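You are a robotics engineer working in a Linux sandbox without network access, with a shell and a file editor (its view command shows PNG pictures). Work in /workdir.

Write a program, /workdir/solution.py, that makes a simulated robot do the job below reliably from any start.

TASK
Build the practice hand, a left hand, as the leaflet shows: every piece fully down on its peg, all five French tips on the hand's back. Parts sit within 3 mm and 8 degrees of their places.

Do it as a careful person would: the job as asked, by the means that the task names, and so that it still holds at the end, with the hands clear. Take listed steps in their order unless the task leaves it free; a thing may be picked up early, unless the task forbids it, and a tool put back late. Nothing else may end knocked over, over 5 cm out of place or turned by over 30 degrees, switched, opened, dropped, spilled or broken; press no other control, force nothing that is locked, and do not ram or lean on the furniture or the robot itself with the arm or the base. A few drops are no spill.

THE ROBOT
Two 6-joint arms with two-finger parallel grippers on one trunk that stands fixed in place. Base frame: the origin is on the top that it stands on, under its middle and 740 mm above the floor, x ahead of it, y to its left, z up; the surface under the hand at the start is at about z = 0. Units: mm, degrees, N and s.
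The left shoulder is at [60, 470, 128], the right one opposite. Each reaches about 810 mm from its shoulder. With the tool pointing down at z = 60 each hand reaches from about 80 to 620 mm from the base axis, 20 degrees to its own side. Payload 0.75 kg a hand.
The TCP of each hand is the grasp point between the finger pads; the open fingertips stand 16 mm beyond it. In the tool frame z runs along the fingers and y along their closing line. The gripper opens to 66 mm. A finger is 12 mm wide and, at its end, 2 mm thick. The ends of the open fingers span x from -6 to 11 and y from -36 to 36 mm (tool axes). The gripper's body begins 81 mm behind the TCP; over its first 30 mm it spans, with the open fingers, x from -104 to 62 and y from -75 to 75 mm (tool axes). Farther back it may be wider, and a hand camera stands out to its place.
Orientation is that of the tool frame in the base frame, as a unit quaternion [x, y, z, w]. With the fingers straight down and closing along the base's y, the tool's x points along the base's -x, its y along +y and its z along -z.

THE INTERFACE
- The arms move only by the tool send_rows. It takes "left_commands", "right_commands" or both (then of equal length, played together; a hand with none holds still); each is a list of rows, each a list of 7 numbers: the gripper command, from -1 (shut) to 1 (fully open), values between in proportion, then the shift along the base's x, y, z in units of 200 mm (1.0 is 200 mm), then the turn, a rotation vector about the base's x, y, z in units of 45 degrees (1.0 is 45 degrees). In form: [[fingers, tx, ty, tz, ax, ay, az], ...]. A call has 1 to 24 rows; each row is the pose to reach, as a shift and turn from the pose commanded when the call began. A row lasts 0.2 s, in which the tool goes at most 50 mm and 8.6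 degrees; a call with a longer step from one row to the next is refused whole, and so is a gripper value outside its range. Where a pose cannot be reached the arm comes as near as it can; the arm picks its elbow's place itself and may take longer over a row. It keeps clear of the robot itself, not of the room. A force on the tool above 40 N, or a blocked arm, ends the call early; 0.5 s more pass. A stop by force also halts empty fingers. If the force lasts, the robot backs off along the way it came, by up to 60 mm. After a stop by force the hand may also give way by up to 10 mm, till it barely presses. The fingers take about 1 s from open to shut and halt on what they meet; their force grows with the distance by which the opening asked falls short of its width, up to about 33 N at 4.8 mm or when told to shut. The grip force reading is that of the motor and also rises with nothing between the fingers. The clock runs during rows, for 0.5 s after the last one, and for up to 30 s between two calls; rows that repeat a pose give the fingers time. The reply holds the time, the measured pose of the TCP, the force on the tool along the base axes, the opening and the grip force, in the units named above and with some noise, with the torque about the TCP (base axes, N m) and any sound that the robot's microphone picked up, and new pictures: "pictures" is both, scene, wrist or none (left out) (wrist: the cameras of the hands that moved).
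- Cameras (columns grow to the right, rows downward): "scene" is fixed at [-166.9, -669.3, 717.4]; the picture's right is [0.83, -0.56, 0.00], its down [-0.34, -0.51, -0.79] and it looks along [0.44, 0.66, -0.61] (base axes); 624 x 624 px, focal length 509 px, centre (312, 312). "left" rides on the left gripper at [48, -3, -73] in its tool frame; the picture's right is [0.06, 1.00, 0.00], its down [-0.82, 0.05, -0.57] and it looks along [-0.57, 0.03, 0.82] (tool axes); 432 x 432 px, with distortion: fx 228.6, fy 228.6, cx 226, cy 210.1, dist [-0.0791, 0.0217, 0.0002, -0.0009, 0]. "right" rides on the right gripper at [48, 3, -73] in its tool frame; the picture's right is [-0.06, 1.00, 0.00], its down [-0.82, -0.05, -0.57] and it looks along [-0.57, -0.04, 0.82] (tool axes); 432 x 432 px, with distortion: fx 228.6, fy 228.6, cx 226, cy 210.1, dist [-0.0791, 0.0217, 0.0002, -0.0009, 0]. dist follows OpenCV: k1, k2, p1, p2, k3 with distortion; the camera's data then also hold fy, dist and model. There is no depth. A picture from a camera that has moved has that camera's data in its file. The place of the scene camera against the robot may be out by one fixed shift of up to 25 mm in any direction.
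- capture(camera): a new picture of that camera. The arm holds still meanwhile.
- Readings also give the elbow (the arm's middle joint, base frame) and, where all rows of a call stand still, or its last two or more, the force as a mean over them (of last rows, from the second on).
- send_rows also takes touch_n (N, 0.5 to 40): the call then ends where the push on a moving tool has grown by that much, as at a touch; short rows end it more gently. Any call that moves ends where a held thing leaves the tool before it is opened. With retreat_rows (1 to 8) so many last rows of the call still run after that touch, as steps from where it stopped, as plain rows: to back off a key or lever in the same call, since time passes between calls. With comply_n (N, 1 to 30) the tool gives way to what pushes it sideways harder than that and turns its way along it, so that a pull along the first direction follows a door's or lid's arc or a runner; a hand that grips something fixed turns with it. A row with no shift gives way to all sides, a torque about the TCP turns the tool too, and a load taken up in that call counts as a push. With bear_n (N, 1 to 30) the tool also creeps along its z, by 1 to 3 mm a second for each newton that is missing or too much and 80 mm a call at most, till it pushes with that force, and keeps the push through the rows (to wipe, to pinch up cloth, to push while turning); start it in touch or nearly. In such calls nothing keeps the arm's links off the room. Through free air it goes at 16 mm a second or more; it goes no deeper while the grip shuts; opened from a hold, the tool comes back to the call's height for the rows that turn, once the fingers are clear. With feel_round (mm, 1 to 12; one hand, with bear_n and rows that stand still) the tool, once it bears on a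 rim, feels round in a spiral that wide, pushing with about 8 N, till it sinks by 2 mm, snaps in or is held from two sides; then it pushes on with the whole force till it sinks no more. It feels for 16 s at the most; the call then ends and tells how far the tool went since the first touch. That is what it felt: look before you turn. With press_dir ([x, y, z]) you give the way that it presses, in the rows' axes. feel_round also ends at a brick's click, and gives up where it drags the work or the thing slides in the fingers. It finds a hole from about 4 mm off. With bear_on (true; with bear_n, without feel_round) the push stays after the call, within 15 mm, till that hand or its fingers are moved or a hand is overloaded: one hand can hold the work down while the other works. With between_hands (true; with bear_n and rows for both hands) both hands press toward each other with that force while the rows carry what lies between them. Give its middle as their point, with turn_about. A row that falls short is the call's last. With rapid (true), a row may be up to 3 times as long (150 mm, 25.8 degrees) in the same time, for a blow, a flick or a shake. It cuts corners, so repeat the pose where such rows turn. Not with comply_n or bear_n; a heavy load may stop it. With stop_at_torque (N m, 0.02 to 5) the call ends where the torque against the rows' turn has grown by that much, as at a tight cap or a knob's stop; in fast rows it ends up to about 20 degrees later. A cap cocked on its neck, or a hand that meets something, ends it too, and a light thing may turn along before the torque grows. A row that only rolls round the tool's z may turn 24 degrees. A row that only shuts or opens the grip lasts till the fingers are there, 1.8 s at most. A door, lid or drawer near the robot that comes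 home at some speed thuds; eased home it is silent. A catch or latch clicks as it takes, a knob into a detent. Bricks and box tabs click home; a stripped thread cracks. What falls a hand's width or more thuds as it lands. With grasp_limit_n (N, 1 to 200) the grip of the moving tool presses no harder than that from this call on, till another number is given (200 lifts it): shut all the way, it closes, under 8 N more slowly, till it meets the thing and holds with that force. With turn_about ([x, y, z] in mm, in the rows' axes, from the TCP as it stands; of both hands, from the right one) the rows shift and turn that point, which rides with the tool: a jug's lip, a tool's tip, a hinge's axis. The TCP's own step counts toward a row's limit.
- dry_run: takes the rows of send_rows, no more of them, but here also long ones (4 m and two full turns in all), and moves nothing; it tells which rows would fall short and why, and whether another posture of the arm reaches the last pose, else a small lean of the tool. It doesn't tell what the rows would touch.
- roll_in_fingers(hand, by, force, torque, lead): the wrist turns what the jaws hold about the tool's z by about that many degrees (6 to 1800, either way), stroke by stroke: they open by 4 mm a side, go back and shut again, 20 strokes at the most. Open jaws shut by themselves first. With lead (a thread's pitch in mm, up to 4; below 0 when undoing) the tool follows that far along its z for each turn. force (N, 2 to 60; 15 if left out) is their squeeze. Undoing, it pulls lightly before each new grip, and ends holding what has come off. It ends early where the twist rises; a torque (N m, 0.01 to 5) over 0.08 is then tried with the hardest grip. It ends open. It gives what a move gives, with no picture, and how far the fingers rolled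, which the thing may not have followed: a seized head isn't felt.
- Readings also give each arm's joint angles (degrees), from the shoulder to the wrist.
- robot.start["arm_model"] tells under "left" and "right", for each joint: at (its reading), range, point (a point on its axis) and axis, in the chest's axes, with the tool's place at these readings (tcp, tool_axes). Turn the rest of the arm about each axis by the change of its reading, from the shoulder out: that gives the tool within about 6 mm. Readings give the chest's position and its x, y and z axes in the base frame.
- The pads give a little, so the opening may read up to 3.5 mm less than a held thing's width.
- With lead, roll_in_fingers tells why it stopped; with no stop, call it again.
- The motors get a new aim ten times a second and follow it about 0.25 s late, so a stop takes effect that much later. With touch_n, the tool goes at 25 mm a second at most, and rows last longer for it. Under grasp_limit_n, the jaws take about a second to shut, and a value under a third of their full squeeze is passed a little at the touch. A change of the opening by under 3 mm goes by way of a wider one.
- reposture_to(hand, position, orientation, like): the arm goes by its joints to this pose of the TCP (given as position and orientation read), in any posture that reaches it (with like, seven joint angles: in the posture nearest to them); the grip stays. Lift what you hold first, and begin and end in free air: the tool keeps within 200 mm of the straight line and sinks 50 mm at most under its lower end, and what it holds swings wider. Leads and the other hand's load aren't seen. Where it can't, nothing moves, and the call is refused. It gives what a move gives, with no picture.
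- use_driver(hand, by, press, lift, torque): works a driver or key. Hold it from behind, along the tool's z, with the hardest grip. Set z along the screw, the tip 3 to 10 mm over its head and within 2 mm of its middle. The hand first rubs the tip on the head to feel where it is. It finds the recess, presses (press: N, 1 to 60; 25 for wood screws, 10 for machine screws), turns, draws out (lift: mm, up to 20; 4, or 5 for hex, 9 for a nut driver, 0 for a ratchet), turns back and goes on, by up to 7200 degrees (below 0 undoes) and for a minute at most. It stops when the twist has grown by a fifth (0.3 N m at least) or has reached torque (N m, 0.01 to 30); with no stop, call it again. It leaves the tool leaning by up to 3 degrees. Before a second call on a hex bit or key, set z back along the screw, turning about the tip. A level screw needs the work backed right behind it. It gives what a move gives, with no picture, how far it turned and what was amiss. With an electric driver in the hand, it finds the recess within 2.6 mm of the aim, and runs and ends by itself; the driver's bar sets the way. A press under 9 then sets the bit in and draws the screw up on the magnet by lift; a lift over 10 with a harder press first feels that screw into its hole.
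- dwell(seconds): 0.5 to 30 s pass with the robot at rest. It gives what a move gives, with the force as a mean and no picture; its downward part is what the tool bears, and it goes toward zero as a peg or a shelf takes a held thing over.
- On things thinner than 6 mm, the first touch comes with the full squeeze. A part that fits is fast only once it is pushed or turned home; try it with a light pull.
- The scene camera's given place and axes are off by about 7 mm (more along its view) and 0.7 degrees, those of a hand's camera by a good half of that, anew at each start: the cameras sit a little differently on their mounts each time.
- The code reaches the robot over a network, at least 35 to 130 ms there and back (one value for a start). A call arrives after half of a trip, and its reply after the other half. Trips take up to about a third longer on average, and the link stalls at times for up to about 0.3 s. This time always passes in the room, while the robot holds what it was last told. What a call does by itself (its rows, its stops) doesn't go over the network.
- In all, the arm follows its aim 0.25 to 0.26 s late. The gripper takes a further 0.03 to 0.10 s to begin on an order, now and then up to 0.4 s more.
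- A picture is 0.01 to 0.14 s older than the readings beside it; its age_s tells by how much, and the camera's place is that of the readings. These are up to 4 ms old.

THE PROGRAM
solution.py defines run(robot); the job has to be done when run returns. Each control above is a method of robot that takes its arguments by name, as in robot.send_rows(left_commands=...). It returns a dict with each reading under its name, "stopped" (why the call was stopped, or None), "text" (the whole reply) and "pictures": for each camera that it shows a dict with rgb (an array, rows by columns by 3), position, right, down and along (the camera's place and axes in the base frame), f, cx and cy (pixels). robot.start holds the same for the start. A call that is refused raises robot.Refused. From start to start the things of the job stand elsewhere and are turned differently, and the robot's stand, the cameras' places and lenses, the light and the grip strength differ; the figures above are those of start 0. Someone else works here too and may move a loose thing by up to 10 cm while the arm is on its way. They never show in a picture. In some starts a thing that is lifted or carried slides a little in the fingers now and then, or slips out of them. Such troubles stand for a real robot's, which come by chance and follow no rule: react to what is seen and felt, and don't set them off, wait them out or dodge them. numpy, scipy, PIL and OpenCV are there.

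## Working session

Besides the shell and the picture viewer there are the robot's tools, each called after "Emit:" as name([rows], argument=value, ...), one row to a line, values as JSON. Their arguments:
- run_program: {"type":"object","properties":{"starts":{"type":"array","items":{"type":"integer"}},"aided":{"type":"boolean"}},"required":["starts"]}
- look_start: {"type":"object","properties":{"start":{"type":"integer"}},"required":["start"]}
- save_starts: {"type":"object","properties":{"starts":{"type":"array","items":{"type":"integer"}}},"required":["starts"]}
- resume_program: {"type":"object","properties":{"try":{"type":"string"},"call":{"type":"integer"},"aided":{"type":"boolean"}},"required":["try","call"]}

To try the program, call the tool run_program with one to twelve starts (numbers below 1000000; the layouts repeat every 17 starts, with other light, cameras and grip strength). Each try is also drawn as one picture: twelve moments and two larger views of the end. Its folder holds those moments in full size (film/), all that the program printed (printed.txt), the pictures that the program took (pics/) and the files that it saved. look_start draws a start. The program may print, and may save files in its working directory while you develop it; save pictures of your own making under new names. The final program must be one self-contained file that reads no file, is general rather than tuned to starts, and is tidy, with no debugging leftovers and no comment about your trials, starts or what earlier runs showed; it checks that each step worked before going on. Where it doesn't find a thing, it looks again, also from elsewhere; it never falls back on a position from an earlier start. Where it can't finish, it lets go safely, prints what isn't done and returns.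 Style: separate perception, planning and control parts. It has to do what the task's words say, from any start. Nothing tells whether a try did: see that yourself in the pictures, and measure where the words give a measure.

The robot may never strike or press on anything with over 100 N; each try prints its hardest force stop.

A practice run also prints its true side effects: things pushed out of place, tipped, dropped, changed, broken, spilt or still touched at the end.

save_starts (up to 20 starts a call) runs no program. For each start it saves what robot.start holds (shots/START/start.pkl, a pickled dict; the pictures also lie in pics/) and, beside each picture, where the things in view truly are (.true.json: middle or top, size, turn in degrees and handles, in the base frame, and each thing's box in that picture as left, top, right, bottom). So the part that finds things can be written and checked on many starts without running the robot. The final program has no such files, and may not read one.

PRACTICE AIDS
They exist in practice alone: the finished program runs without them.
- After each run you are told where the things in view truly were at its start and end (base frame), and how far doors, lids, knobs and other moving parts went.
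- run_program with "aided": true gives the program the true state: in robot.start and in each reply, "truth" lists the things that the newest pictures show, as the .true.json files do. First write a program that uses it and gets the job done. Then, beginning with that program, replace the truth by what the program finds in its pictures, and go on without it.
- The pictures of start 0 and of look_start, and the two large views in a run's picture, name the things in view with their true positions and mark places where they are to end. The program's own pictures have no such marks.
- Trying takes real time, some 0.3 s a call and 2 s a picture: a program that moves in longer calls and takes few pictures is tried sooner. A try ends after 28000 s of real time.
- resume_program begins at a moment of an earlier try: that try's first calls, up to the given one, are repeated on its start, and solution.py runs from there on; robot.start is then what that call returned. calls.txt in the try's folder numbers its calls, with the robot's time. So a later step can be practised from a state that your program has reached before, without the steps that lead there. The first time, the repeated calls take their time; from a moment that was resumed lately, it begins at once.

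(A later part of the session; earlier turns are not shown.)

```bash
cd /workdir; wc -l src/*.py dev/*.py; cat dev/mk.sh
```

```text
   139 src/a_geometry.py
   161 src/b_models.py
   181 src/c_tracing.py
   180 src/d_belief.py
    92 src/e_world.py
   205 src/f_finding.py
   159 src/g_space.py
    24 src/h_looks.py
   176 src/i_grasps.py
   101 src/k_control.py
    62 src/m_moves.py
    86 dev/ba.py
    34 dev/bot.py
    28 dev/clear.py
    46 dev/coarse.py
    42 dev/dbg.py
   159 dev/edges.py
    73 dev/ex.py
    21 dev/kerr.py
    19 dev/kerr2.py
    21 dev/kerr3.py
    31 dev/kin.py
  1480 dev/lib.py
    57 dev/shapes.py
    17 dev/t1.py
    11 dev/t10.py
    11 dev/t11.py
    10 dev/t12.py
    11 dev/t13.py
     9 dev/t14.py
     7 dev/t15.py
     7 dev/t16.py
     3 dev/t17.py
    35 dev/t18.py
    12 dev/t19.py
    16 dev/t2.py
    23 dev/t20.py
     7 dev/t3.py
    12 dev/t4.py
    26 dev/t5.py
    15 dev/t6.py
    29 dev/t7.py
    22 dev/t8.py
     5 dev/t9.py
    21 dev/vis.py
  3886 total
#!/bin/bash
# concatenates the source parts
cd /workdir; cat src/[a-y]_*.py > dev/lib.py
```

```bash
cd /workdir; cat src/a_geometry.py src/b_models.py
```

```text
"""Builds the practice hand: wrist, cuff, palm, finger joints and tips, each pushed down on its peg.

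Parts of this file: geometry, models, perception, planning, control, the job.
Lengths are in mm and angles in radians, unless a name says otherwise. A pose is a 4 x 4 matrix.
"""
import functools
import itertools

import cv2
import numpy as np
from scipy.optimize import least_squares
from scipy.spatial import ConvexHull
from scipy.spatial.distance import cdist
from scipy.spatial.transform import Rotation

# ======================================================================================== geometry

DEG = np.pi / 180
HANDS = ("left", "right")
SIDE = {"left": -1, "right": 1}


def shift(x=0.0, y=0.0, z=0.0):
    pose = np.eye(4)
    pose[:3, 3] = x, y, z
    return pose


def turn(axis, angle):
    pose = np.eye(4)
    i, j = (axis + 1) % 3, (axis + 2) % 3
    pose[i, i] = pose[j, j] = np.cos(angle)
    pose[j, i] = np.sin(angle)
    pose[i, j] = -pose[j, i]
    return pose


def make_pose(rotation, position):
    pose = np.eye(4)
    pose[:3, :3], pose[:3, 3] = rotation, position
    return pose


def inverse(pose):
    return make_pose(pose[:3, :3].T, -pose[:3, :3].T @ pose[:3, 3])


def carry(pose, points):
    return np.asarray(points, float) @ pose[:3, :3].T + pose[:3, 3]


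def nudge(twist):
    """The pose of a small shift and rotation vector."""
    return make_pose(cv2.Rodrigues(np.array(twist[3:], float))[0], twist[:3])


def twist_of(pose):
    return np.r_[pose[:3, 3], Rotation.from_matrix(pose[:3, :3]).as_rotvec()]


def adjoint(pose):
    """Takes a twist in the pose's own axes to the outer frame."""
    rotation, (x, y, z) = pose[:3, :3], pose[:3, 3]
    matrix = np.zeros((6, 6))
    matrix[:3, :3] = matrix[3:, 3:] = rotation
    matrix[:3, 3:] = np.array([[0, -z, y], [z, 0, -x], [-y, x, 0]]) @ rotation
    return matrix


def gap_between(a, b):
    """Distance and angle between two poses."""
    twist = twist_of(inverse(a) @ b)
    return np.linalg.norm(twist[:3]), np.linalg.norm(twist[3:])


def blend(a, b, share):
    twist = twist_of(inverse(a) @ b)
    return a @ nudge(twist * share)


def unit(vector):
    return np.asarray(vector, float) / max(np.linalg.norm(vector), 1e-9)


def wrap(angle, period=2 * np.pi):
    return (angle + period / 2) % period - period / 2


def yaw_of(pose):
    return np.arctan2(pose[1, 0], pose[0, 0])


def lean_of(pose):
    return np.arccos(np.clip(pose[2, 2], -1, 1))


SHOULDER = {hand: np.array([60.0, -470.0 * SIDE[hand], 128.0]) for hand in HANDS}
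UPPER_ARM, FOREARM, HAND_LENGTH = (59.55, 0.0, 300.0), 300.0, 199.7
JOINT_AXES = (2, 1, 1, 2, 1, 2)


def joint_frames(hand, joints):
    """The frame behind each joint, and that of the tool."""
    links = (SHOULDER[hand], (0, 0, 0), UPPER_ARM, (0, 0, FOREARM), (0, 0, 0), (0, 0, 0))
    pose, frames = np.eye(4), []
    for link, axis, angle in zip(links, JOINT_AXES, joints):
        pose = pose @ shift(*link) @ turn(axis, angle * (SIDE[hand] if axis == 2 else 1))
        frames.append(pose)
    return frames + [pose @ shift(z=HAND_LENGTH)]


def tool_pose(hand, joints):
    return joint_frames(hand, joints)[-1]


def joint_twists(hand, frames):
    """Column by column, the twist (base frame) that each joint gives."""
    columns = []
    for frame, axis in zip(frames, JOINT_AXES):
        direction = frame[:3, axis] * (SIDE[hand] if axis == 2 else 1)
        x, y, z = frame[:3, 3]
        a, b, c = direction
        columns.append((y * c - z * b, z * a - x * c, x * b - y * a, a, b, c))
    return np.array(columns).T


def joints_for(hand, poses):
    """Joint angles (elbow up, wrist bent down) that give one or many tool poses; nan out of reach."""
    x, y, z = np.moveaxis(poses[..., :3, 3] - poses[..., :3, 2] * HAND_LENGTH - SHOULDER[hand], -1, 0)
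    upper, crook = np.hypot(UPPER_ARM[0], UPPER_ARM[2]), np.arctan2(UPPER_ARM[0], UPPER_ARM[2])
    cosine = (x * x + y * y + z * z - upper ** 2 - FOREARM ** 2) / (2 * upper * FOREARM)
    bend, swing = np.arccos(np.where(abs(cosine) > 1, np.nan, cosine)), np.arctan2(y, x)
    raised = np.arctan2(np.hypot(x, y), z) - np.arctan2(FOREARM * np.sin(bend), upper + FOREARM * np.cos(bend))
    cs, ss, cp, sp = np.cos(swing), np.sin(swing), np.cos(raised + bend), np.sin(raised + bend)
    rest = np.einsum("ij...,...jk->ik...", [[cs * cp, ss * cp, -sp], [-ss, cs, 0 * cs], [cs * sp, ss * sp, cp]],
                     poses[..., :3, :3])
    side = SIDE[hand]
    return np.stack([side * swing, raised - crook, bend + crook, side * np.arctan2(rest[1, 2], rest[0, 2]),
                     np.arccos(np.clip(rest[2, 2], -1, 1)), side * np.arctan2(rest[2, 1], -rest[2, 0])], -1)
# ========================================================================================== models
# Every thing is a list of convex solids. A piece's origin is the middle of its socket's mouth,
# z runs up the hand, x toward the thumb, and the back of the hand faces -y.

SKIN, WHITE, PINK, GOLD, DARK, TEAL, GREY, JAW = range(8)
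BOARD_SIZE, BOARD_TOP = (309.0, 659.5), 6.0
STUDS = [(x, y, 8, 3) for x in (100, 15.5, -69) for y in (118, 174, 230, 286)]
STUDS += [(-80, -141, 9, 4), (-80, -221, 9, 4), (106, -196, 12, 7), (28, -150, 12, 7)]
FINGER_PEG, THUMB_PEG, WRIST_PEG = (8.35, 5.65, 11.0), (11.2, 7.25, 12.0), (22.1, 12.05, 18.0)
KNUCKLES = [shift(x, 0, z) @ turn(1, splay * DEG)
            for x, z, splay in ((-34.5, 74, -9.3), (-12, 84, -2.7), (10.5, 88, 1.8), (33, 83, 7.7))]
THUMB_ROOT = shift(54, 0, 44) @ turn(1, 26.7 * DEG)


class Solid:
    """A convex solid of one stuff."""

    def __init__(self, points, stuff=GREY, traced=True):
        self.points, self.stuff, self.traced = np.array(points, float), stuff, traced
        self.planes = np.unique(ConvexHull(self.points).equations.round(4), axis=0).astype(np.float32)
        self.middle = (self.points.min(0) + self.points.max(0)) / 2
        self.radius = np.linalg.norm(self.points - self.middle, axis=1).max()

    def entry(self, eye, rays):
        """How far along each ray it is entered; inf where the ray misses."""
        slope = self.planes[:, :3] @ rays.T.astype(np.float32)
        height = (self.planes[:, :3] @ eye.astype(np.float32) + self.planes[:, 3])[:, None]
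        with np.errstate(divide="ignore", invalid="ignore"):
            reach = -height / slope
        near = np.where(slope < 0, reach, 0).max(0)
        far = np.where(slope >= 0, reach, np.inf).min(0)
        return np.where(near < far, near, np.inf)

    def distance(self, points):
        """A lower bound of each point's distance; below zero inside."""
        return (np.float32(points) @ self.planes[:, :3].T + self.planes[:, 3]).max(1)


def oval(a, b, z, x=0.0, y=0.0, power=2.28, count=28):
    angles = np.arange(count) * 2 * np.pi / count
    ring = np.c_[np.cos(angles), np.sin(angles)]
    return np.c_[np.sign(ring) * abs(ring) ** (2 / power) * (a, b) + (x, y), np.full(count, z)]


def loft(rings, **style):
    return np.vstack([oval(*ring, **style) for ring in rings])


def box(xs, ys, zs):
    return np.array(list(itertools.product(xs, ys, zs)), float)


def peg(size, seat):
    width, depth, height = size
    rings = [box((inset - width / 2, width / 2 - inset), (inset - depth / 2, depth / 2 - inset), (z,))
             for inset, z in ((0, -0.5), (0, height - 2.5), (1.25, height))]
    return Solid(carry(seat, np.vstack(rings)), WHITE)


def joint_solids(rings, height, peg_size):
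    return [Solid(loft(rings[:3]), SKIN), Solid(loft(rings[2:]), SKIN), peg(peg_size, shift(z=height))]


def tip_solids(rings, nail, curve):
    def patch(rows, across):
        return [(u * half, curve * (u * half) ** 2 - back + thick, z)
                for half, back, z in rows for u in across for thick in (0, 0.8)]
    return [Solid(loft(rings), SKIN), Solid(patch(nail[:3], (-1, -0.5, 0, 0.5, 1)), PINK),
            Solid(patch(nail[2:], (-1, -0.5, 0)), WHITE), Solid(patch(nail[2:], (0, 0.5, 1)), WHITE)]


def palm_solids():
    rings = ((21.9, 17.1, 0), (31.5, 16.6, 18), (40.8, 14.9, 45), (42, 13.1, 62), (39.7, 10.7, 71), (26.7, 4.9, 77, 6.3))
    solids = [Solid(loft(rings, power=2.98, count=36), SKIN)]
    for seat in KNUCKLES:
        knuckle = loft(((9.2, 8.8, -0.2), (10.1, 11.3, -7.2), (10.2, 12.8, -17.2)))
        solids += [Solid(carry(seat, knuckle), SKIN), peg(FINGER_PEG, seat)]
    ball = loft(((11.2, 10.4, -0.3), (14.8, 14.5, -20.3), (11.8, 13.6, -35.3), (4.6, 5.2, -45.3)))
    return solids + [Solid(carry(THUMB_ROOT, ball), SKIN), peg(THUMB_PEG, THUMB_ROOT)]


def cuff_solids(count=24):
    rings = np.array([oval(33.7 - wall, 26.55 - wall, z, power=2, count=count) for wall in (0, 3) for z in (0, 12)])
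    return [Solid(rings[:, [n, (n + 1) % count]].reshape(-1, 3), GOLD) for n in range(count)]


def board_solids():
    xs, ys = np.linspace(-0.5, 0.5, 5) * BOARD_SIZE[0], np.linspace(-0.5, 0.5, 9) * BOARD_SIZE[1]
    return [Solid(box(xs[i:i + 2], ys[j:j + 2], (0, BOARD_TOP)), TEAL, i in (0, 3) or j in (0, 7))
            for i in range(4) for j in range(8)]


SHAPES = {
    "board": board_solids(),
    "stand": [Solid(loft(((61.8, 61.8, 0), (61.8, 61.8, 11.3), (50, 50, 15), (30, 30, 17.8)), power=2, count=48), DARK),
              peg(WRIST_PEG, shift(z=18))],
    "wrist piece": joint_solids(((28, 20.8, 0), (27, 20, 10.9), (26.5, 19.8, 26.1), (24.8, 17.3, 43.5)), 44, WRIST_PEG),
    "cuff": cuff_solids(),
    "palm": palm_solids(),
    "thumb joint": joint_solids(((11.5, 10.4, 0), (11.2, 10.3, 6.9), (10.95, 10.2, 16.5), (11.1, 9.85, 27.5)), 28, THUMB_PEG),
    "long joint": joint_solids(((9.35, 8.9, 0), (9.1, 8.7, 8.9), (9.05, 8.75, 21.4), (8.95, 8.55, 35.7)), 36, FINGER_PEG),
    "short joint": joint_solids(((8.7, 8.3, 0), (8.8, 8.35, 5.2), (8.6, 8.25, 12.5), (8.3, 7.8, 20.8)), 21, FINGER_PEG),
    "fingertip": tip_solids(
        ((8.1, 7.7, 0), (8.45, 7.55, 8.6), (8.1, 7.1, 15.3), (7.05, 5.9, 20.2, 0, -0.15), (5.45, 4.6, 23.2, 0, -0.25),
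         (1.1, 1.2, 24.7, 0, -0.3)),
        ((3, 8, 8.3), (6.6, 8.6, 14.4), (6.9, 8.55, 23.6), (6, 8.1, 27.3), (2.6, 8.2, 31)), 0.075),
    "thumb tip": tip_solids(
        ((10.75, 9.75, 0), (11.3, 9.65, 10.2), (10.7, 8.9, 18), (9.1, 6.9, 23.8), (7, 5.35, 27.3), (1, 1, 29)),
        ((4.1, 10.1, 10.1), (8.5, 10.4, 15.6), (8.7, 10.5, 27.3), (7.5, 10.1, 31.5), (3.2, 10.1, 35.5)), 0.05),
}

NEEDED = {"wrist piece": 1, "cuff": 1, "palm": 1, "thumb joint": 1, "long joint": 4, "short joint": 4, "thumb tip": 1,
          "fingertip": 4}
EITHER_WAY = ("wrist piece", "cuff", "thumb joint", "long joint", "short joint")
LEAFLET = Solid([(183 + 150 * share + thick, y, 260 * share) for share in (0, 1) for y in (-214, 214) for thick in (0, 8)])


def thinned(points, spacing):
    return points[np.unique(np.round(points / spacing), axis=0, return_index=True)[1]]


def skin_points(solids, spacing):
    """Points all over the solids."""
    points = []
    for solid in solids:
        for a, b, c in solid.points[ConvexHull(solid.points).simplices]:
            count = int(max(np.linalg.norm(a - b), np.linalg.norm(a - c), np.linalg.norm(b - c)) / spacing) + 1
            points += [(a * i + b * j + c * (count - i - j)) / count for i in range(count + 1) for j in range(count + 1 - i)]
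    return thinned(np.array(points), spacing)


CLOUDS = {kind: skin_points(solids, {"stand": 14, "palm": 7, "wrist piece": 8}.get(kind, 5))
          for kind, solids in SHAPES.items() if kind != "board"}
CORNERS = {kind: np.vstack([solid.points for solid in solids]) for kind, solids in SHAPES.items()}
HULLS = {kind: Solid(thinned(cloud, 7)) for kind, cloud in CLOUDS.items()}
MIDDLES = {kind: cloud.mean(0) for kind, cloud in CLOUDS.items()}


def floor_under(board, points, rim=0.0):
    """The height of the board or the table at these points."""
    return BOARD_TOP * (abs(carry(inverse(board), points)[..., :2]) < np.array(BOARD_SIZE) / 2 + rim).all(-1)


def stands(pose):
    return lean_of(pose) < 30 * DEG


OPEN = 66.0
JAW_RINGS = ((-1.3, 8.6, 0.05, 1.7, 16.8), (-19.6, 19.1, 5.15, 24.6, -35))


def jaw_solids(side):
    """The wedge of one finger and the carriage behind it, from the plane in which the tips meet."""
    wedge = np.vstack([box((x0, x1), (side * y0, side * y1), (z,)) for x0, x1, y0, y1, z in JAW_RINGS])
    root = np.vstack([box((-21, 21), (side * 4.5, side * 48), (-38,)), box((-31, 25), (side * 6.5, side * 48), (-75,))])
    return [Solid(wedge, JAW), Solid(root, JAW, False)]


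JAWS = {side: jaw_solids(side) for side in (-1, 1)}
```

```bash
cd /workdir; cat src/c_tracing.py src/d_belief.py src/e_world.py
```

```text
# ============================================================================ perception: pictures


def soft(value, level, width):
    return 1 / (1 + np.exp(np.clip((level - value) / width, -30, 30)))


def likeness(rgb):
    """For each colour, how much it looks like each stuff (last axis)."""
    r, g, b = rgb[..., 0], rgb[..., 1], rgb[..., 2]
    red, yellow, light = (r - g) / (r + g + 20), (g - b) / (g + b + 20), (r + g + b) / 3
    warm, teal = soft(red + yellow, 0.15, 0.02), soft(-red, 0.09, 0.02)
    gold = soft(yellow - 1.6 * red, 0.08, 0.025) * warm
    pink = soft(0.35 * red - yellow, 0.0, 0.012) * soft(red, 0.09, 0.015)
    plain, bright = (1 - warm) * (1 - teal) * (1 - pink), soft(light, 55, 6)
    return np.stack([warm * (1 - gold) * (1 - pink) * soft(r, 38, 4), plain * bright, pink, gold * soft(r, 38, 4),
                     plain * soft(-light, -105, 10), teal, plain * bright, soft(-np.maximum(r, g), -48, 5)], -1)


def white_balance(images):
    """The gains that make the table and the walls grey."""
    colours = np.vstack([image[::3, ::3].reshape(-1, 3) for image in images]).astype(float)
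    colours = colours[(colours.min(1) > 95) & (colours.max(1) < 245)]
    casts, cast = np.log(colours[:, [0, 2]] / colours[:, 1:2]), np.array([0.02, -0.05])
    for radius in (0.3, 0.15, 0.06, 0.04):
        near = casts[np.linalg.norm(casts - cast, axis=1) < radius]
        cast = np.median(near, 0) if len(near) else cast
    return np.exp(-np.float32([cast[0], 0, cast[1]]))


def edge_channels():
    """For an edge from one stuff to another: the mix of red, green and blue that falls there, and by how much."""
    table = np.zeros((8, 8, 4), np.float32)
    for stuffs, others, mix, step in (
            ((SKIN,), (WHITE, TEAL, GREY, DARK), (1, 0, -1), 45),
            ((GOLD,), (WHITE, TEAL, GREY, DARK), (0.5, 0.5, -1), 45),
            ((GOLD,), (SKIN,), (-0.5, 1.5, -1), 40),
            ((SKIN,), (PINK,), (-0.3, 1.3, -1), 18),
            ((PINK,), (WHITE, TEAL, GREY), (1, -1, 0), 30),
            ((WHITE,), (TEAL, DARK), (1, 0, 0), 60),
            ((TEAL,), (DARK,), (-1, 0.5, 0.5), 22),
            ((GREY,), (TEAL, DARK), (1, 0, 0), 70)):
        for a, b in itertools.product(stuffs, others):
            table[a, b], table[b, a] = (*mix, step), (*np.negative(mix), step)
    table[JAW, [SKIN, WHITE, TEAL, GREY]] = (0, -0.5, -0.5, 40)
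    return table


CHANNELS = edge_channels()


class Picture:
    """An image with its lens. Places in it are given as xy: x / z and y / z in the camera's axes."""

    def __init__(self, shot, balance):
        self.image, self.balance = cv2.GaussianBlur(np.ascontiguousarray(shot["rgb"]), (0, 0), 0.5), balance
        self.focal = np.array([shot["f"], shot.get("fy", shot["f"])])
        self.centre = np.array([shot["cx"], shot["cy"]])
        self.dist = np.array(shot.get("dist", np.zeros(5)), float)
        self.size, self.pixel = len(self.image), 1 / shot["f"]

    def pixels(self, xy):
        k1, k2, p1, p2, k3 = self.dist
        x, y = xy[..., 0], xy[..., 1]
        r2 = x * x + y * y
        gain = 1 + r2 * (k1 + r2 * (k2 + r2 * k3))
        bent = np.stack([x * gain + 2 * p1 * x * y + p2 * (r2 + 2 * x * x),
                         y * gain + p1 * (r2 + 2 * y * y) + 2 * p2 * x * y], -1)
        return bent * self.focal + self.centre

    def shows(self, xy, margin=4):
        uv = self.pixels(xy)
        return (abs(xy).max(-1) < 1.2) & (uv.min(-1) > margin) & (uv.max(-1) < self.size - 1 - margin)

    def colours(self, xy):
        """The colours at a two-dimensional array of places."""
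        uv = self.pixels(xy).astype(np.float32)
        return cv2.remap(self.image, uv[..., 0], uv[..., 1], cv2.INTER_LINEAR, borderMode=cv2.BORDER_REPLICATE) * self.balance


def first_hits(placed, rays):
    """Depth and stuff of what each ray meets first, of solids with their poses in the camera's axes."""
    depth, stuff = np.full(len(rays), np.inf), np.full(len(rays), GREY)
    ways = rays / np.linalg.norm(rays, axis=1, keepdims=True)
    for solid, pose in placed:
        middle = pose[:3, :3] @ solid.middle + pose[:3, 3]
        room = middle @ middle - solid.radius ** 2
        near = np.flatnonzero(ways @ middle > np.sqrt(room)) if room > 0 else np.arange(len(rays))
        if len(near):
            entry = solid.entry(-pose[:3, :3].T @ pose[:3, 3], rays[near] @ pose[:3, :3])
            first = entry < depth[near]
            depth[near[first]], stuff[near[first]] = entry[first], solid.stuff
    return depth, stuff


def outline(solid, pose, step):
    """Points along a solid's outline (camera's axes) with the outward normal in the picture."""
    seen = carry(pose, solid.points)
    if seen[:, 2].min() < 12:
        return np.zeros((0, 5))
    xy = seen[:, :2] / seen[:, 2:]
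    if (xy.min(0) > 1.1).any() or (xy.max(0) < -1.1).any():
        return np.zeros((0, 5))
    ring = cv2.convexHull(np.float32(xy * 100), returnPoints=False)[:, 0]
    after = np.r_[ring[1:], ring[0]]
    sides = xy[after] - xy[ring]
    lengths = np.hypot(sides[:, 0], sides[:, 1]) + 1e-12
    ends = np.cumsum(lengths)
    count = int(min(max(ends[-1] / step, 10), 140))
    along = (np.arange(count) + 0.5) * ends[-1] / count
    k = np.searchsorted(ends, along)
    a, b, share = seen[ring[k]], seen[after[k]], 1 - (ends[k] - along) / lengths[k]
    share = share * a[:, 2] / (share * a[:, 2] + (1 - share) * b[:, 2])
    return np.column_stack([a + share[:, None] * (b - a), sides[k, 1] / lengths[k], -sides[k, 0] / lengths[k]])


def find_edges(picture, xy, normals, inner, outer, reach):
    """How many pixels along each normal the picture shows an edge between these stuffs, and how clearly."""
    steps = np.arange(-int(2 * reach) - 6, int(2 * reach) + 7) * 0.5
    strips = picture.colours(xy[:, None] + normals[:, None] * (steps * picture.pixel)[:, None])
    channel = CHANNELS[inner, outer]
    level = np.einsum("nkc,nc->nk", strips, channel[:, :3]) / channel[:, 3:]
    fall = level[:, 4:-8] - level[:, 8:-4]
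    shade = np.clip(np.maximum(strips[:, 2:-10], strips[:, 10:-2]).max(2) / 130, 0.35, 1)
    like = likeness(strips)
    own = np.take_along_axis(like, inner[:, None, None], 2)[..., 0]
    other = np.take_along_axis(like, outer[:, None, None], 2)[..., 0]
    against_anything = (np.isin(inner, (SKIN, GOLD, JAW)) & (outer != PINK))[:, None]
    other = np.where(against_anything, 1 - own, other + 0.5 * (1 - own) * (inner == WHITE)[:, None] * like[..., TEAL])
    fits = np.maximum(own[:, 1:-11], own[:, 3:-9]) * np.maximum(other[:, 9:-3], other[:, 11:-1])
    peak = np.zeros(fall.shape, bool)
    peak[:, 1:-1] = (fall[:, 1:-1] >= fall[:, :-2]) & (fall[:, 1:-1] > fall[:, 2:])
    quality, at = np.clip(fall / shade / 0.45, 0, 1) * fits * peak, steps[6:-6]
    best = np.clip(np.argmax(quality * np.exp(-0.7 * (at / reach) ** 2), 1), 1, len(at) - 2)
    rows = np.arange(len(xy))
    a, b, c = fall[rows, best - 1], fall[rows, best], fall[rows, best + 1]
    return at[best] + 0.5 * np.clip(0.5 * (a - c) / np.minimum(a - 2 * b + c, -1e-6), -1, 1), quality[rows, best]


class Edges:
    """The visible outline of one thing in one picture, and where the picture has it."""

    def __init__(self, points, normals, offsets, quality, pixel):
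        self.points, self.normals, self.offsets, self.quality, self.pixel = points, normals, offsets, quality, pixel

    def agreement(self, slack=1.0):
        """The share of the outline that lies on edges of the picture."""
        return float(np.mean(np.minimum(self.quality / 0.4, 1) * np.exp(-0.5 * (self.offsets / slack) ** 2)))

    def equations(self, slack):
        """Normal equations for the thing's twist in the camera's axes."""
        depth = self.points[:, 2:]
        across = np.c_[self.normals, -(self.normals * self.points[:, :2] / depth).sum(1)] / depth / self.pixel
        slopes = np.c_[across, np.cross(self.points, across)]
        weights = (self.quality > 0.2) * self.quality / (1 + (self.offsets / slack) ** 2) / (0.3 + slack) ** 2
        return slopes.T @ (slopes * weights[:, None]), slopes.T @ (self.offsets * weights)


def trace(picture, things, wanted, reach):
    """Edges for the wanted keys of things, a dict of (solids, pose in the camera's axes)."""
    step = max(2.5, reach / 4) * picture.pixel
    rows = [np.c_[ring, np.tile((n, solid.stuff), (len(ring), 1))]
            for n, key in enumerate(wanted) for solid in things[key][0] if solid.traced
            for ring in [outline(solid, things[key][1], step)] if len(ring)]
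    rows = np.vstack(rows + [np.zeros((0, 7))])
    rows = rows[picture.shows(rows[:, :2] / rows[:, 2:3])]
    xy, normals, count = rows[:, :2] / rows[:, 2:3], rows[:, 3:5], len(rows)
    aside = 1.5 * picture.pixel * normals
    depth, stuff = first_hits([(solid, pose) for solids, pose in things.values() for solid in solids],
                              np.c_[np.vstack([xy, xy - aside, xy + aside]), np.ones(3 * count)])
    inner, outer = rows[:, 6].astype(int), stuff[2 * count:]
    keep = (depth[:count] > rows[:, 2] - 1) & (depth[2 * count:] > rows[:, 2] - 6)
    keep &= (stuff[count:2 * count] == inner) & (CHANNELS[inner, outer, 3] > 0)
    if not keep.any():
        return {}
    rows = rows[keep]
    offsets, quality = find_edges(picture, xy[keep], normals[keep], inner[keep], outer[keep], reach)
    return {key: Edges(rows[own, :3], rows[own, 3:5], offsets[own], quality[own], picture.pixel)
            for n, key in enumerate(wanted) for own in [rows[:, 5] == n] if own.sum() >= 6}


# ============================================================================== perception: belief
# One Gaussian covers the errors of the arms' readings, the cameras' mounts and the poses of all things.


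def spread(across, up, lean, spin):
    """Standard deviations of a twist, from mm and degrees."""
    return np.array([across, across, up, lean * DEG, lean * DEG, spin * DEG])


class Belief:
    SLOTS = 96

    def __init__(self):
        self.mean, self.cov = np.zeros(6 * self.SLOTS), np.zeros((6 * self.SLOTS, 6 * self.SLOTS))
        self.free = [slice(6 * n, 6 * n + 6) for n in reversed(range(self.SLOTS))]

    def claim(self, deviations):
        slot = self.free.pop()
        self.reset(slot, np.diag(np.square(deviations)))
        return slot

    def reset(self, slot, cov=0.0):
        self.mean[slot] = self.cov[slot] = self.cov[:, slot] = 0
        self.cov[slot, slot] = cov

    def release(self, slot):
        self.reset(slot)
        self.free.append(slot)

    def follow(self, slot, share, deviations):
        """A new slot that keeps a share of what is known of another."""
        new = self.free.pop()
        self.mean[new] = share * self.mean[slot]
        self.cov[new] = share * self.cov[slot]
        self.cov[:, new] = share * self.cov[:, slot]
        self.cov[new, new] += (1 - share ** 2) * np.diag(np.square(deviations))
        return new

    def settle(self, measure, stages):
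        """Takes in a measurement, which gives normal equations at the present mean for each stage."""
        live = np.flatnonzero(np.diag(self.cov))
        pairs = np.ix_(live, live)
        start, prior = self.mean[live], self.cov[pairs]
        for stage in stages:
            weight, pull = measure(stage)
            system = np.eye(len(live)) + prior @ weight[pairs]
            self.mean[live] = start + np.linalg.solve(system, prior @ (pull[live] + weight[pairs] @ (self.mean[live] - start)))
        after = np.linalg.solve(system, prior)
        self.cov[pairs] = (after + after.T) / 2


class Frame:
    """An uncertain pose, fixed to the room, to another frame or to an arm's tool."""

    def __init__(self, belief, parent, pose, deviations):
        self.belief, self.parent, self.anchor, self.slot = belief, parent, pose, belief.claim(deviations)

    def locate(self, stances=None):
        """The pose in the room, and its twist for each unknown."""
        outer, slopes = self.parent.locate(stances) if self.parent else (np.eye(4), np.zeros((6, len(self.belief.mean))))
        anchor = outer @ self.anchor
        pose = anchor @ nudge(self.belief.mean[self.slot])
        slopes[:, self.slot] += adjoint(make_pose(anchor[:3, :3], pose[:3, 3]))
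        return pose, slopes

    @property
    def pose(self):
        return self.locate()[0]

    @property
    def local(self):
        return self.anchor @ nudge(self.belief.mean[self.slot])

    def put(self, parent, pose, deviations, axes=np.eye(4)):
        """Forgets what was known. The deviations hold about axes given in the frame's own."""
        self.parent, self.anchor = parent, pose
        self.belief.reset(self.slot)
        self.loosen(deviations, axes)

    def loosen(self, deviations, axes=np.eye(4)):
        root = adjoint(axes) * deviations
        self.belief.cov[self.slot, self.slot] += root @ root.T


class Stance:
    """An arm's readings at one moment, with the part of their error that changes from place to place."""

    def __init__(self, joints, opening, slot):
        self.joints, self.opening, self.slot = joints, opening, slot


class Tool:
    """Where an arm's tool truly is, given the readings of its motors."""
    MASSES = ((1, (30, 0, 170), 1.0), (2, (0, 0, 130), 0.7), (5, (0, 0, 90), 0.9))
    GIVE = np.array([0, 0, 0.07, 0.2, 0.03, 0]) * DEG
    USUAL_TORQUE = np.array([0, 6.0, 3.4, 0, 0, 0])
    WOBBLE = spread(0.5, 0.5, 0.15, 0.2)

    def __init__(self, belief, hand, joints, opening):
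        self.belief, self.hand = belief, hand
        self.offsets = belief.claim(np.array([2, 2, 2, 2.5, 2.5, 2.5]) * DEG)
        self.give = belief.claim(np.array([0, 0.02, 0.05, 0.12, 0.1, 0]) * DEG)
        self.foot = Frame(belief, None, shift(*SHOULDER[hand]), spread(5, 3, 0.4, 0))
        self.stance = Stance(joints, opening, belief.claim(self.WOBBLE))

    def moved(self, joints, opening):
        """Starts a new stance and returns the old one."""
        old = self.stance
        share = 0.9 * np.exp(-np.linalg.norm(joints - old.joints) / (25 * DEG)) + 0.09 * np.allclose(joints, old.joints, atol=0.001)
        self.stance = Stance(joints, opening, self.belief.follow(old.slot, share, self.WOBBLE))
        return old

    def torques(self, joints):
        frames = joint_frames(self.hand, joints)
        twists, torques = joint_twists(self.hand, frames), -self.USUAL_TORQUE
        for link, middle, mass in self.MASSES:
            x, y, _ = carry(frames[link], middle)
            torques[:link + 1] -= (twists[2] + twists[3] * y - twists[4] * x)[:link + 1] * mass * 9.81e-3
        return torques

    def bent(self, joints):
        mean = self.belief.mean
        return joints + mean[self.offsets] + (self.GIVE + mean[self.give]) * self.torques(joints)

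    def root(self):
        return self.foot.local @ shift(*-SHOULDER[self.hand])

    def locate(self, stances=None):
        stance = stances[self.hand] if stances else self.stance
        frames, root, slopes = joint_frames(self.hand, self.bent(stance.joints)), self.root(), self.foot.locate()[1]
        slopes[:, self.offsets] = adjoint(root) @ joint_twists(self.hand, frames)
        slopes[:, self.give] = slopes[:, self.offsets] * self.torques(stance.joints)
        slopes[:, stance.slot] = adjoint(root @ frames[-1])
        return root @ frames[-1] @ nudge(self.belief.mean[stance.slot]), slopes

    @property
    def pose(self):
        return self.locate()[0]

    def pose_at(self, joints):
        return self.root() @ tool_pose(self.hand, self.bent(joints))

    def rough_readings(self, poses):
        """The readings for many poses at once, leaving out how the links give."""
        return joints_for(self.hand, inverse(self.root()) @ poses) - self.belief.mean[self.offsets]

    def readings_for(self, pose, nearby=False):
        """The readings at which the tool has this pose. Nearby, the present local error holds too."""
        rough = self.rough_readings(pose @ inverse(nudge(self.belief.mean[self.stance.slot])) if nearby else pose)
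        return 2 * rough + self.belief.mean[self.offsets] - self.bent(rough)


class Thing(Frame):
    def __init__(self, belief, kind, parent, pose, deviations):
        super().__init__(belief, parent, pose, deviations)
        self.kind, self.solids = kind, SHAPES[kind]


class View:
    """A picture, the camera that took it and the stances of both arms at that time."""

    def __init__(self, picture, camera, stances):
        self.picture, self.camera, self.stances, self.edges = picture, camera, stances, {}

    @property
    def pose(self):
        return self.camera.locate(self.stances)[0]


def blurred(weight, pull, pose, size, slack):
    """Weakens normal equations by what a model and a picture cannot tell about a thing at this pose."""
    middle = pose[:3, 3]
    far = np.linalg.norm(middle)
    floor = np.diag(spread(0.0006 * far, 0.0006 * far, 8 / size, 8 / size) ** 2)
    floor[:3, :3] += np.outer(middle, middle) * (0.0006 * far / size) ** 2
    lever = adjoint(shift(*middle))
    system = np.eye(6) + weight @ lever @ floor @ lever.T * (slack / 0.5) ** 2
    return np.linalg.solve(system, weight), np.linalg.solve(system, pull)


def shot_pose(shot):
    return make_pose(Rotation.from_matrix(np.c_[shot["right"], shot["down"], shot["along"]]).as_matrix(), shot["position"])


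def read_pose(reply, hand):
    return make_pose(Rotation.from_quat(reply[hand + "_orientation"]).as_matrix(), reply[hand + "_position"])


def read_joints(reply, hand):
    return np.delete(reply[hand + "_joint angles"], 2) * DEG


COARSE = ((40, 16), (30, 10), (20, 6), (12, 3), (7, 1.5), (4, 0.8), (3, 0.5))
MEDIUM = ((12, 5), (8, 2.5), (5, 1.2), (3, 0.6), (2, 0.5))
FINE = ((5, 2), (3, 1), (2, 0.5), (2, 0.5))


class World:
    """What is believed of the robot and of the things, and how pictures correct it."""

    def __init__(self, start):
        self.belief = Belief()
        self.tools = {hand: Tool(self.belief, hand, read_joints(start, hand), start[hand + "_gripper_width"]) for hand in HANDS}
        self.cameras = {"scene": Frame(self.belief, None, shot_pose(start["pictures"]["scene"]), spread(17, 20, 0.7, 0.7))}
        for hand in HANDS:
            mount = inverse(read_pose(start, hand)) @ shot_pose(start["pictures"][hand])
            self.cameras[hand] = Frame(self.belief, self.tools[hand], mount, spread(4, 5, 0.35, 0.35))
        self.balance = {name: white_balance([shot["rgb"]]) for name, shot in start["pictures"].items()}
        self.things, self.views, self.old_stances = [], [], []
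        self.board = self.stand = None
        self.clutter = np.zeros((0, 4))

    def add(self, kind, parent, pose, deviations):
        self.things.append(Thing(self.belief, kind, parent, pose, deviations))
        return self.things[-1]

    def remove(self, thing):
        self.things.remove(thing)
        self.belief.release(thing.slot)

    def note(self, hand, joints, opening):
        """Takes in an arm's newest readings."""
        tool = self.tools[hand]
        self.old_stances.append(tool.moved(joints, opening))
        used = [stance for view in self.views for stance in view.stances.values()]
        for stance in [stance for stance in self.old_stances if stance not in used]:
            self.old_stances.remove(stance)
            self.belief.release(stance.slot)

    def view(self, name, shot):
        """Keeps a new picture until forget_views."""
        stances = {hand: tool.stance for hand, tool in self.tools.items()}
        self.views.append(View(Picture(shot, self.balance[name]), self.cameras[name], stances))
        return self.views[-1]

    def forget_views(self):
        self.views = []

    def arrange(self, view):
        """Things and jaws in a view: solids and pose in the camera's axes, and that pose's twist for each unknown."""
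        camera, camera_slopes = view.camera.locate(view.stances)
        back = inverse(camera)
        located = {thing: (thing.solids, *thing.locate(view.stances)) for thing in self.things}
        for hand, tool in self.tools.items():
            pose, slopes = tool.locate(view.stances)
            for side, solids in JAWS.items():
                located[hand, side] = solids, pose @ shift(y=side * view.stances[hand].opening / 2), slopes
        into_camera = adjoint(back)
        return ({key: (solids, back @ pose) for key, (solids, pose, _) in located.items()},
                {key: into_camera @ (slopes - camera_slopes) for key, (_, _, slopes) in located.items()})

    def fit(self, views, wanted, stages):
        """Corrects the belief till the outlines of the wanted things lie on the edges in the views."""
        def measure(stage):
            reach, slack = stage
            count = len(self.belief.mean)
            left, right, pull = [np.zeros((1, count))], [np.zeros((1, count))], np.zeros(count)
            for view in views:
                scene, slopes = self.arrange(view)
                view.edges = trace(view.picture, scene, wanted, reach)
                for key, edges in view.edges.items():
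                    middle = edges.points.mean(0)
                    size = max(np.linalg.norm(edges.points - middle, axis=1).mean(), 5)
                    weight, push = blurred(*edges.equations(slack), shift(*middle), size, slack)
                    trust = soft(edges.agreement(2 * slack), 0.3, 0.06)
                    left.append(slopes[key])
                    right.append(trust * weight @ slopes[key])
                    pull += trust * push @ slopes[key]
            return np.vstack(left).T @ np.vstack(right), pull
        self.belief.settle(measure, stages)
```

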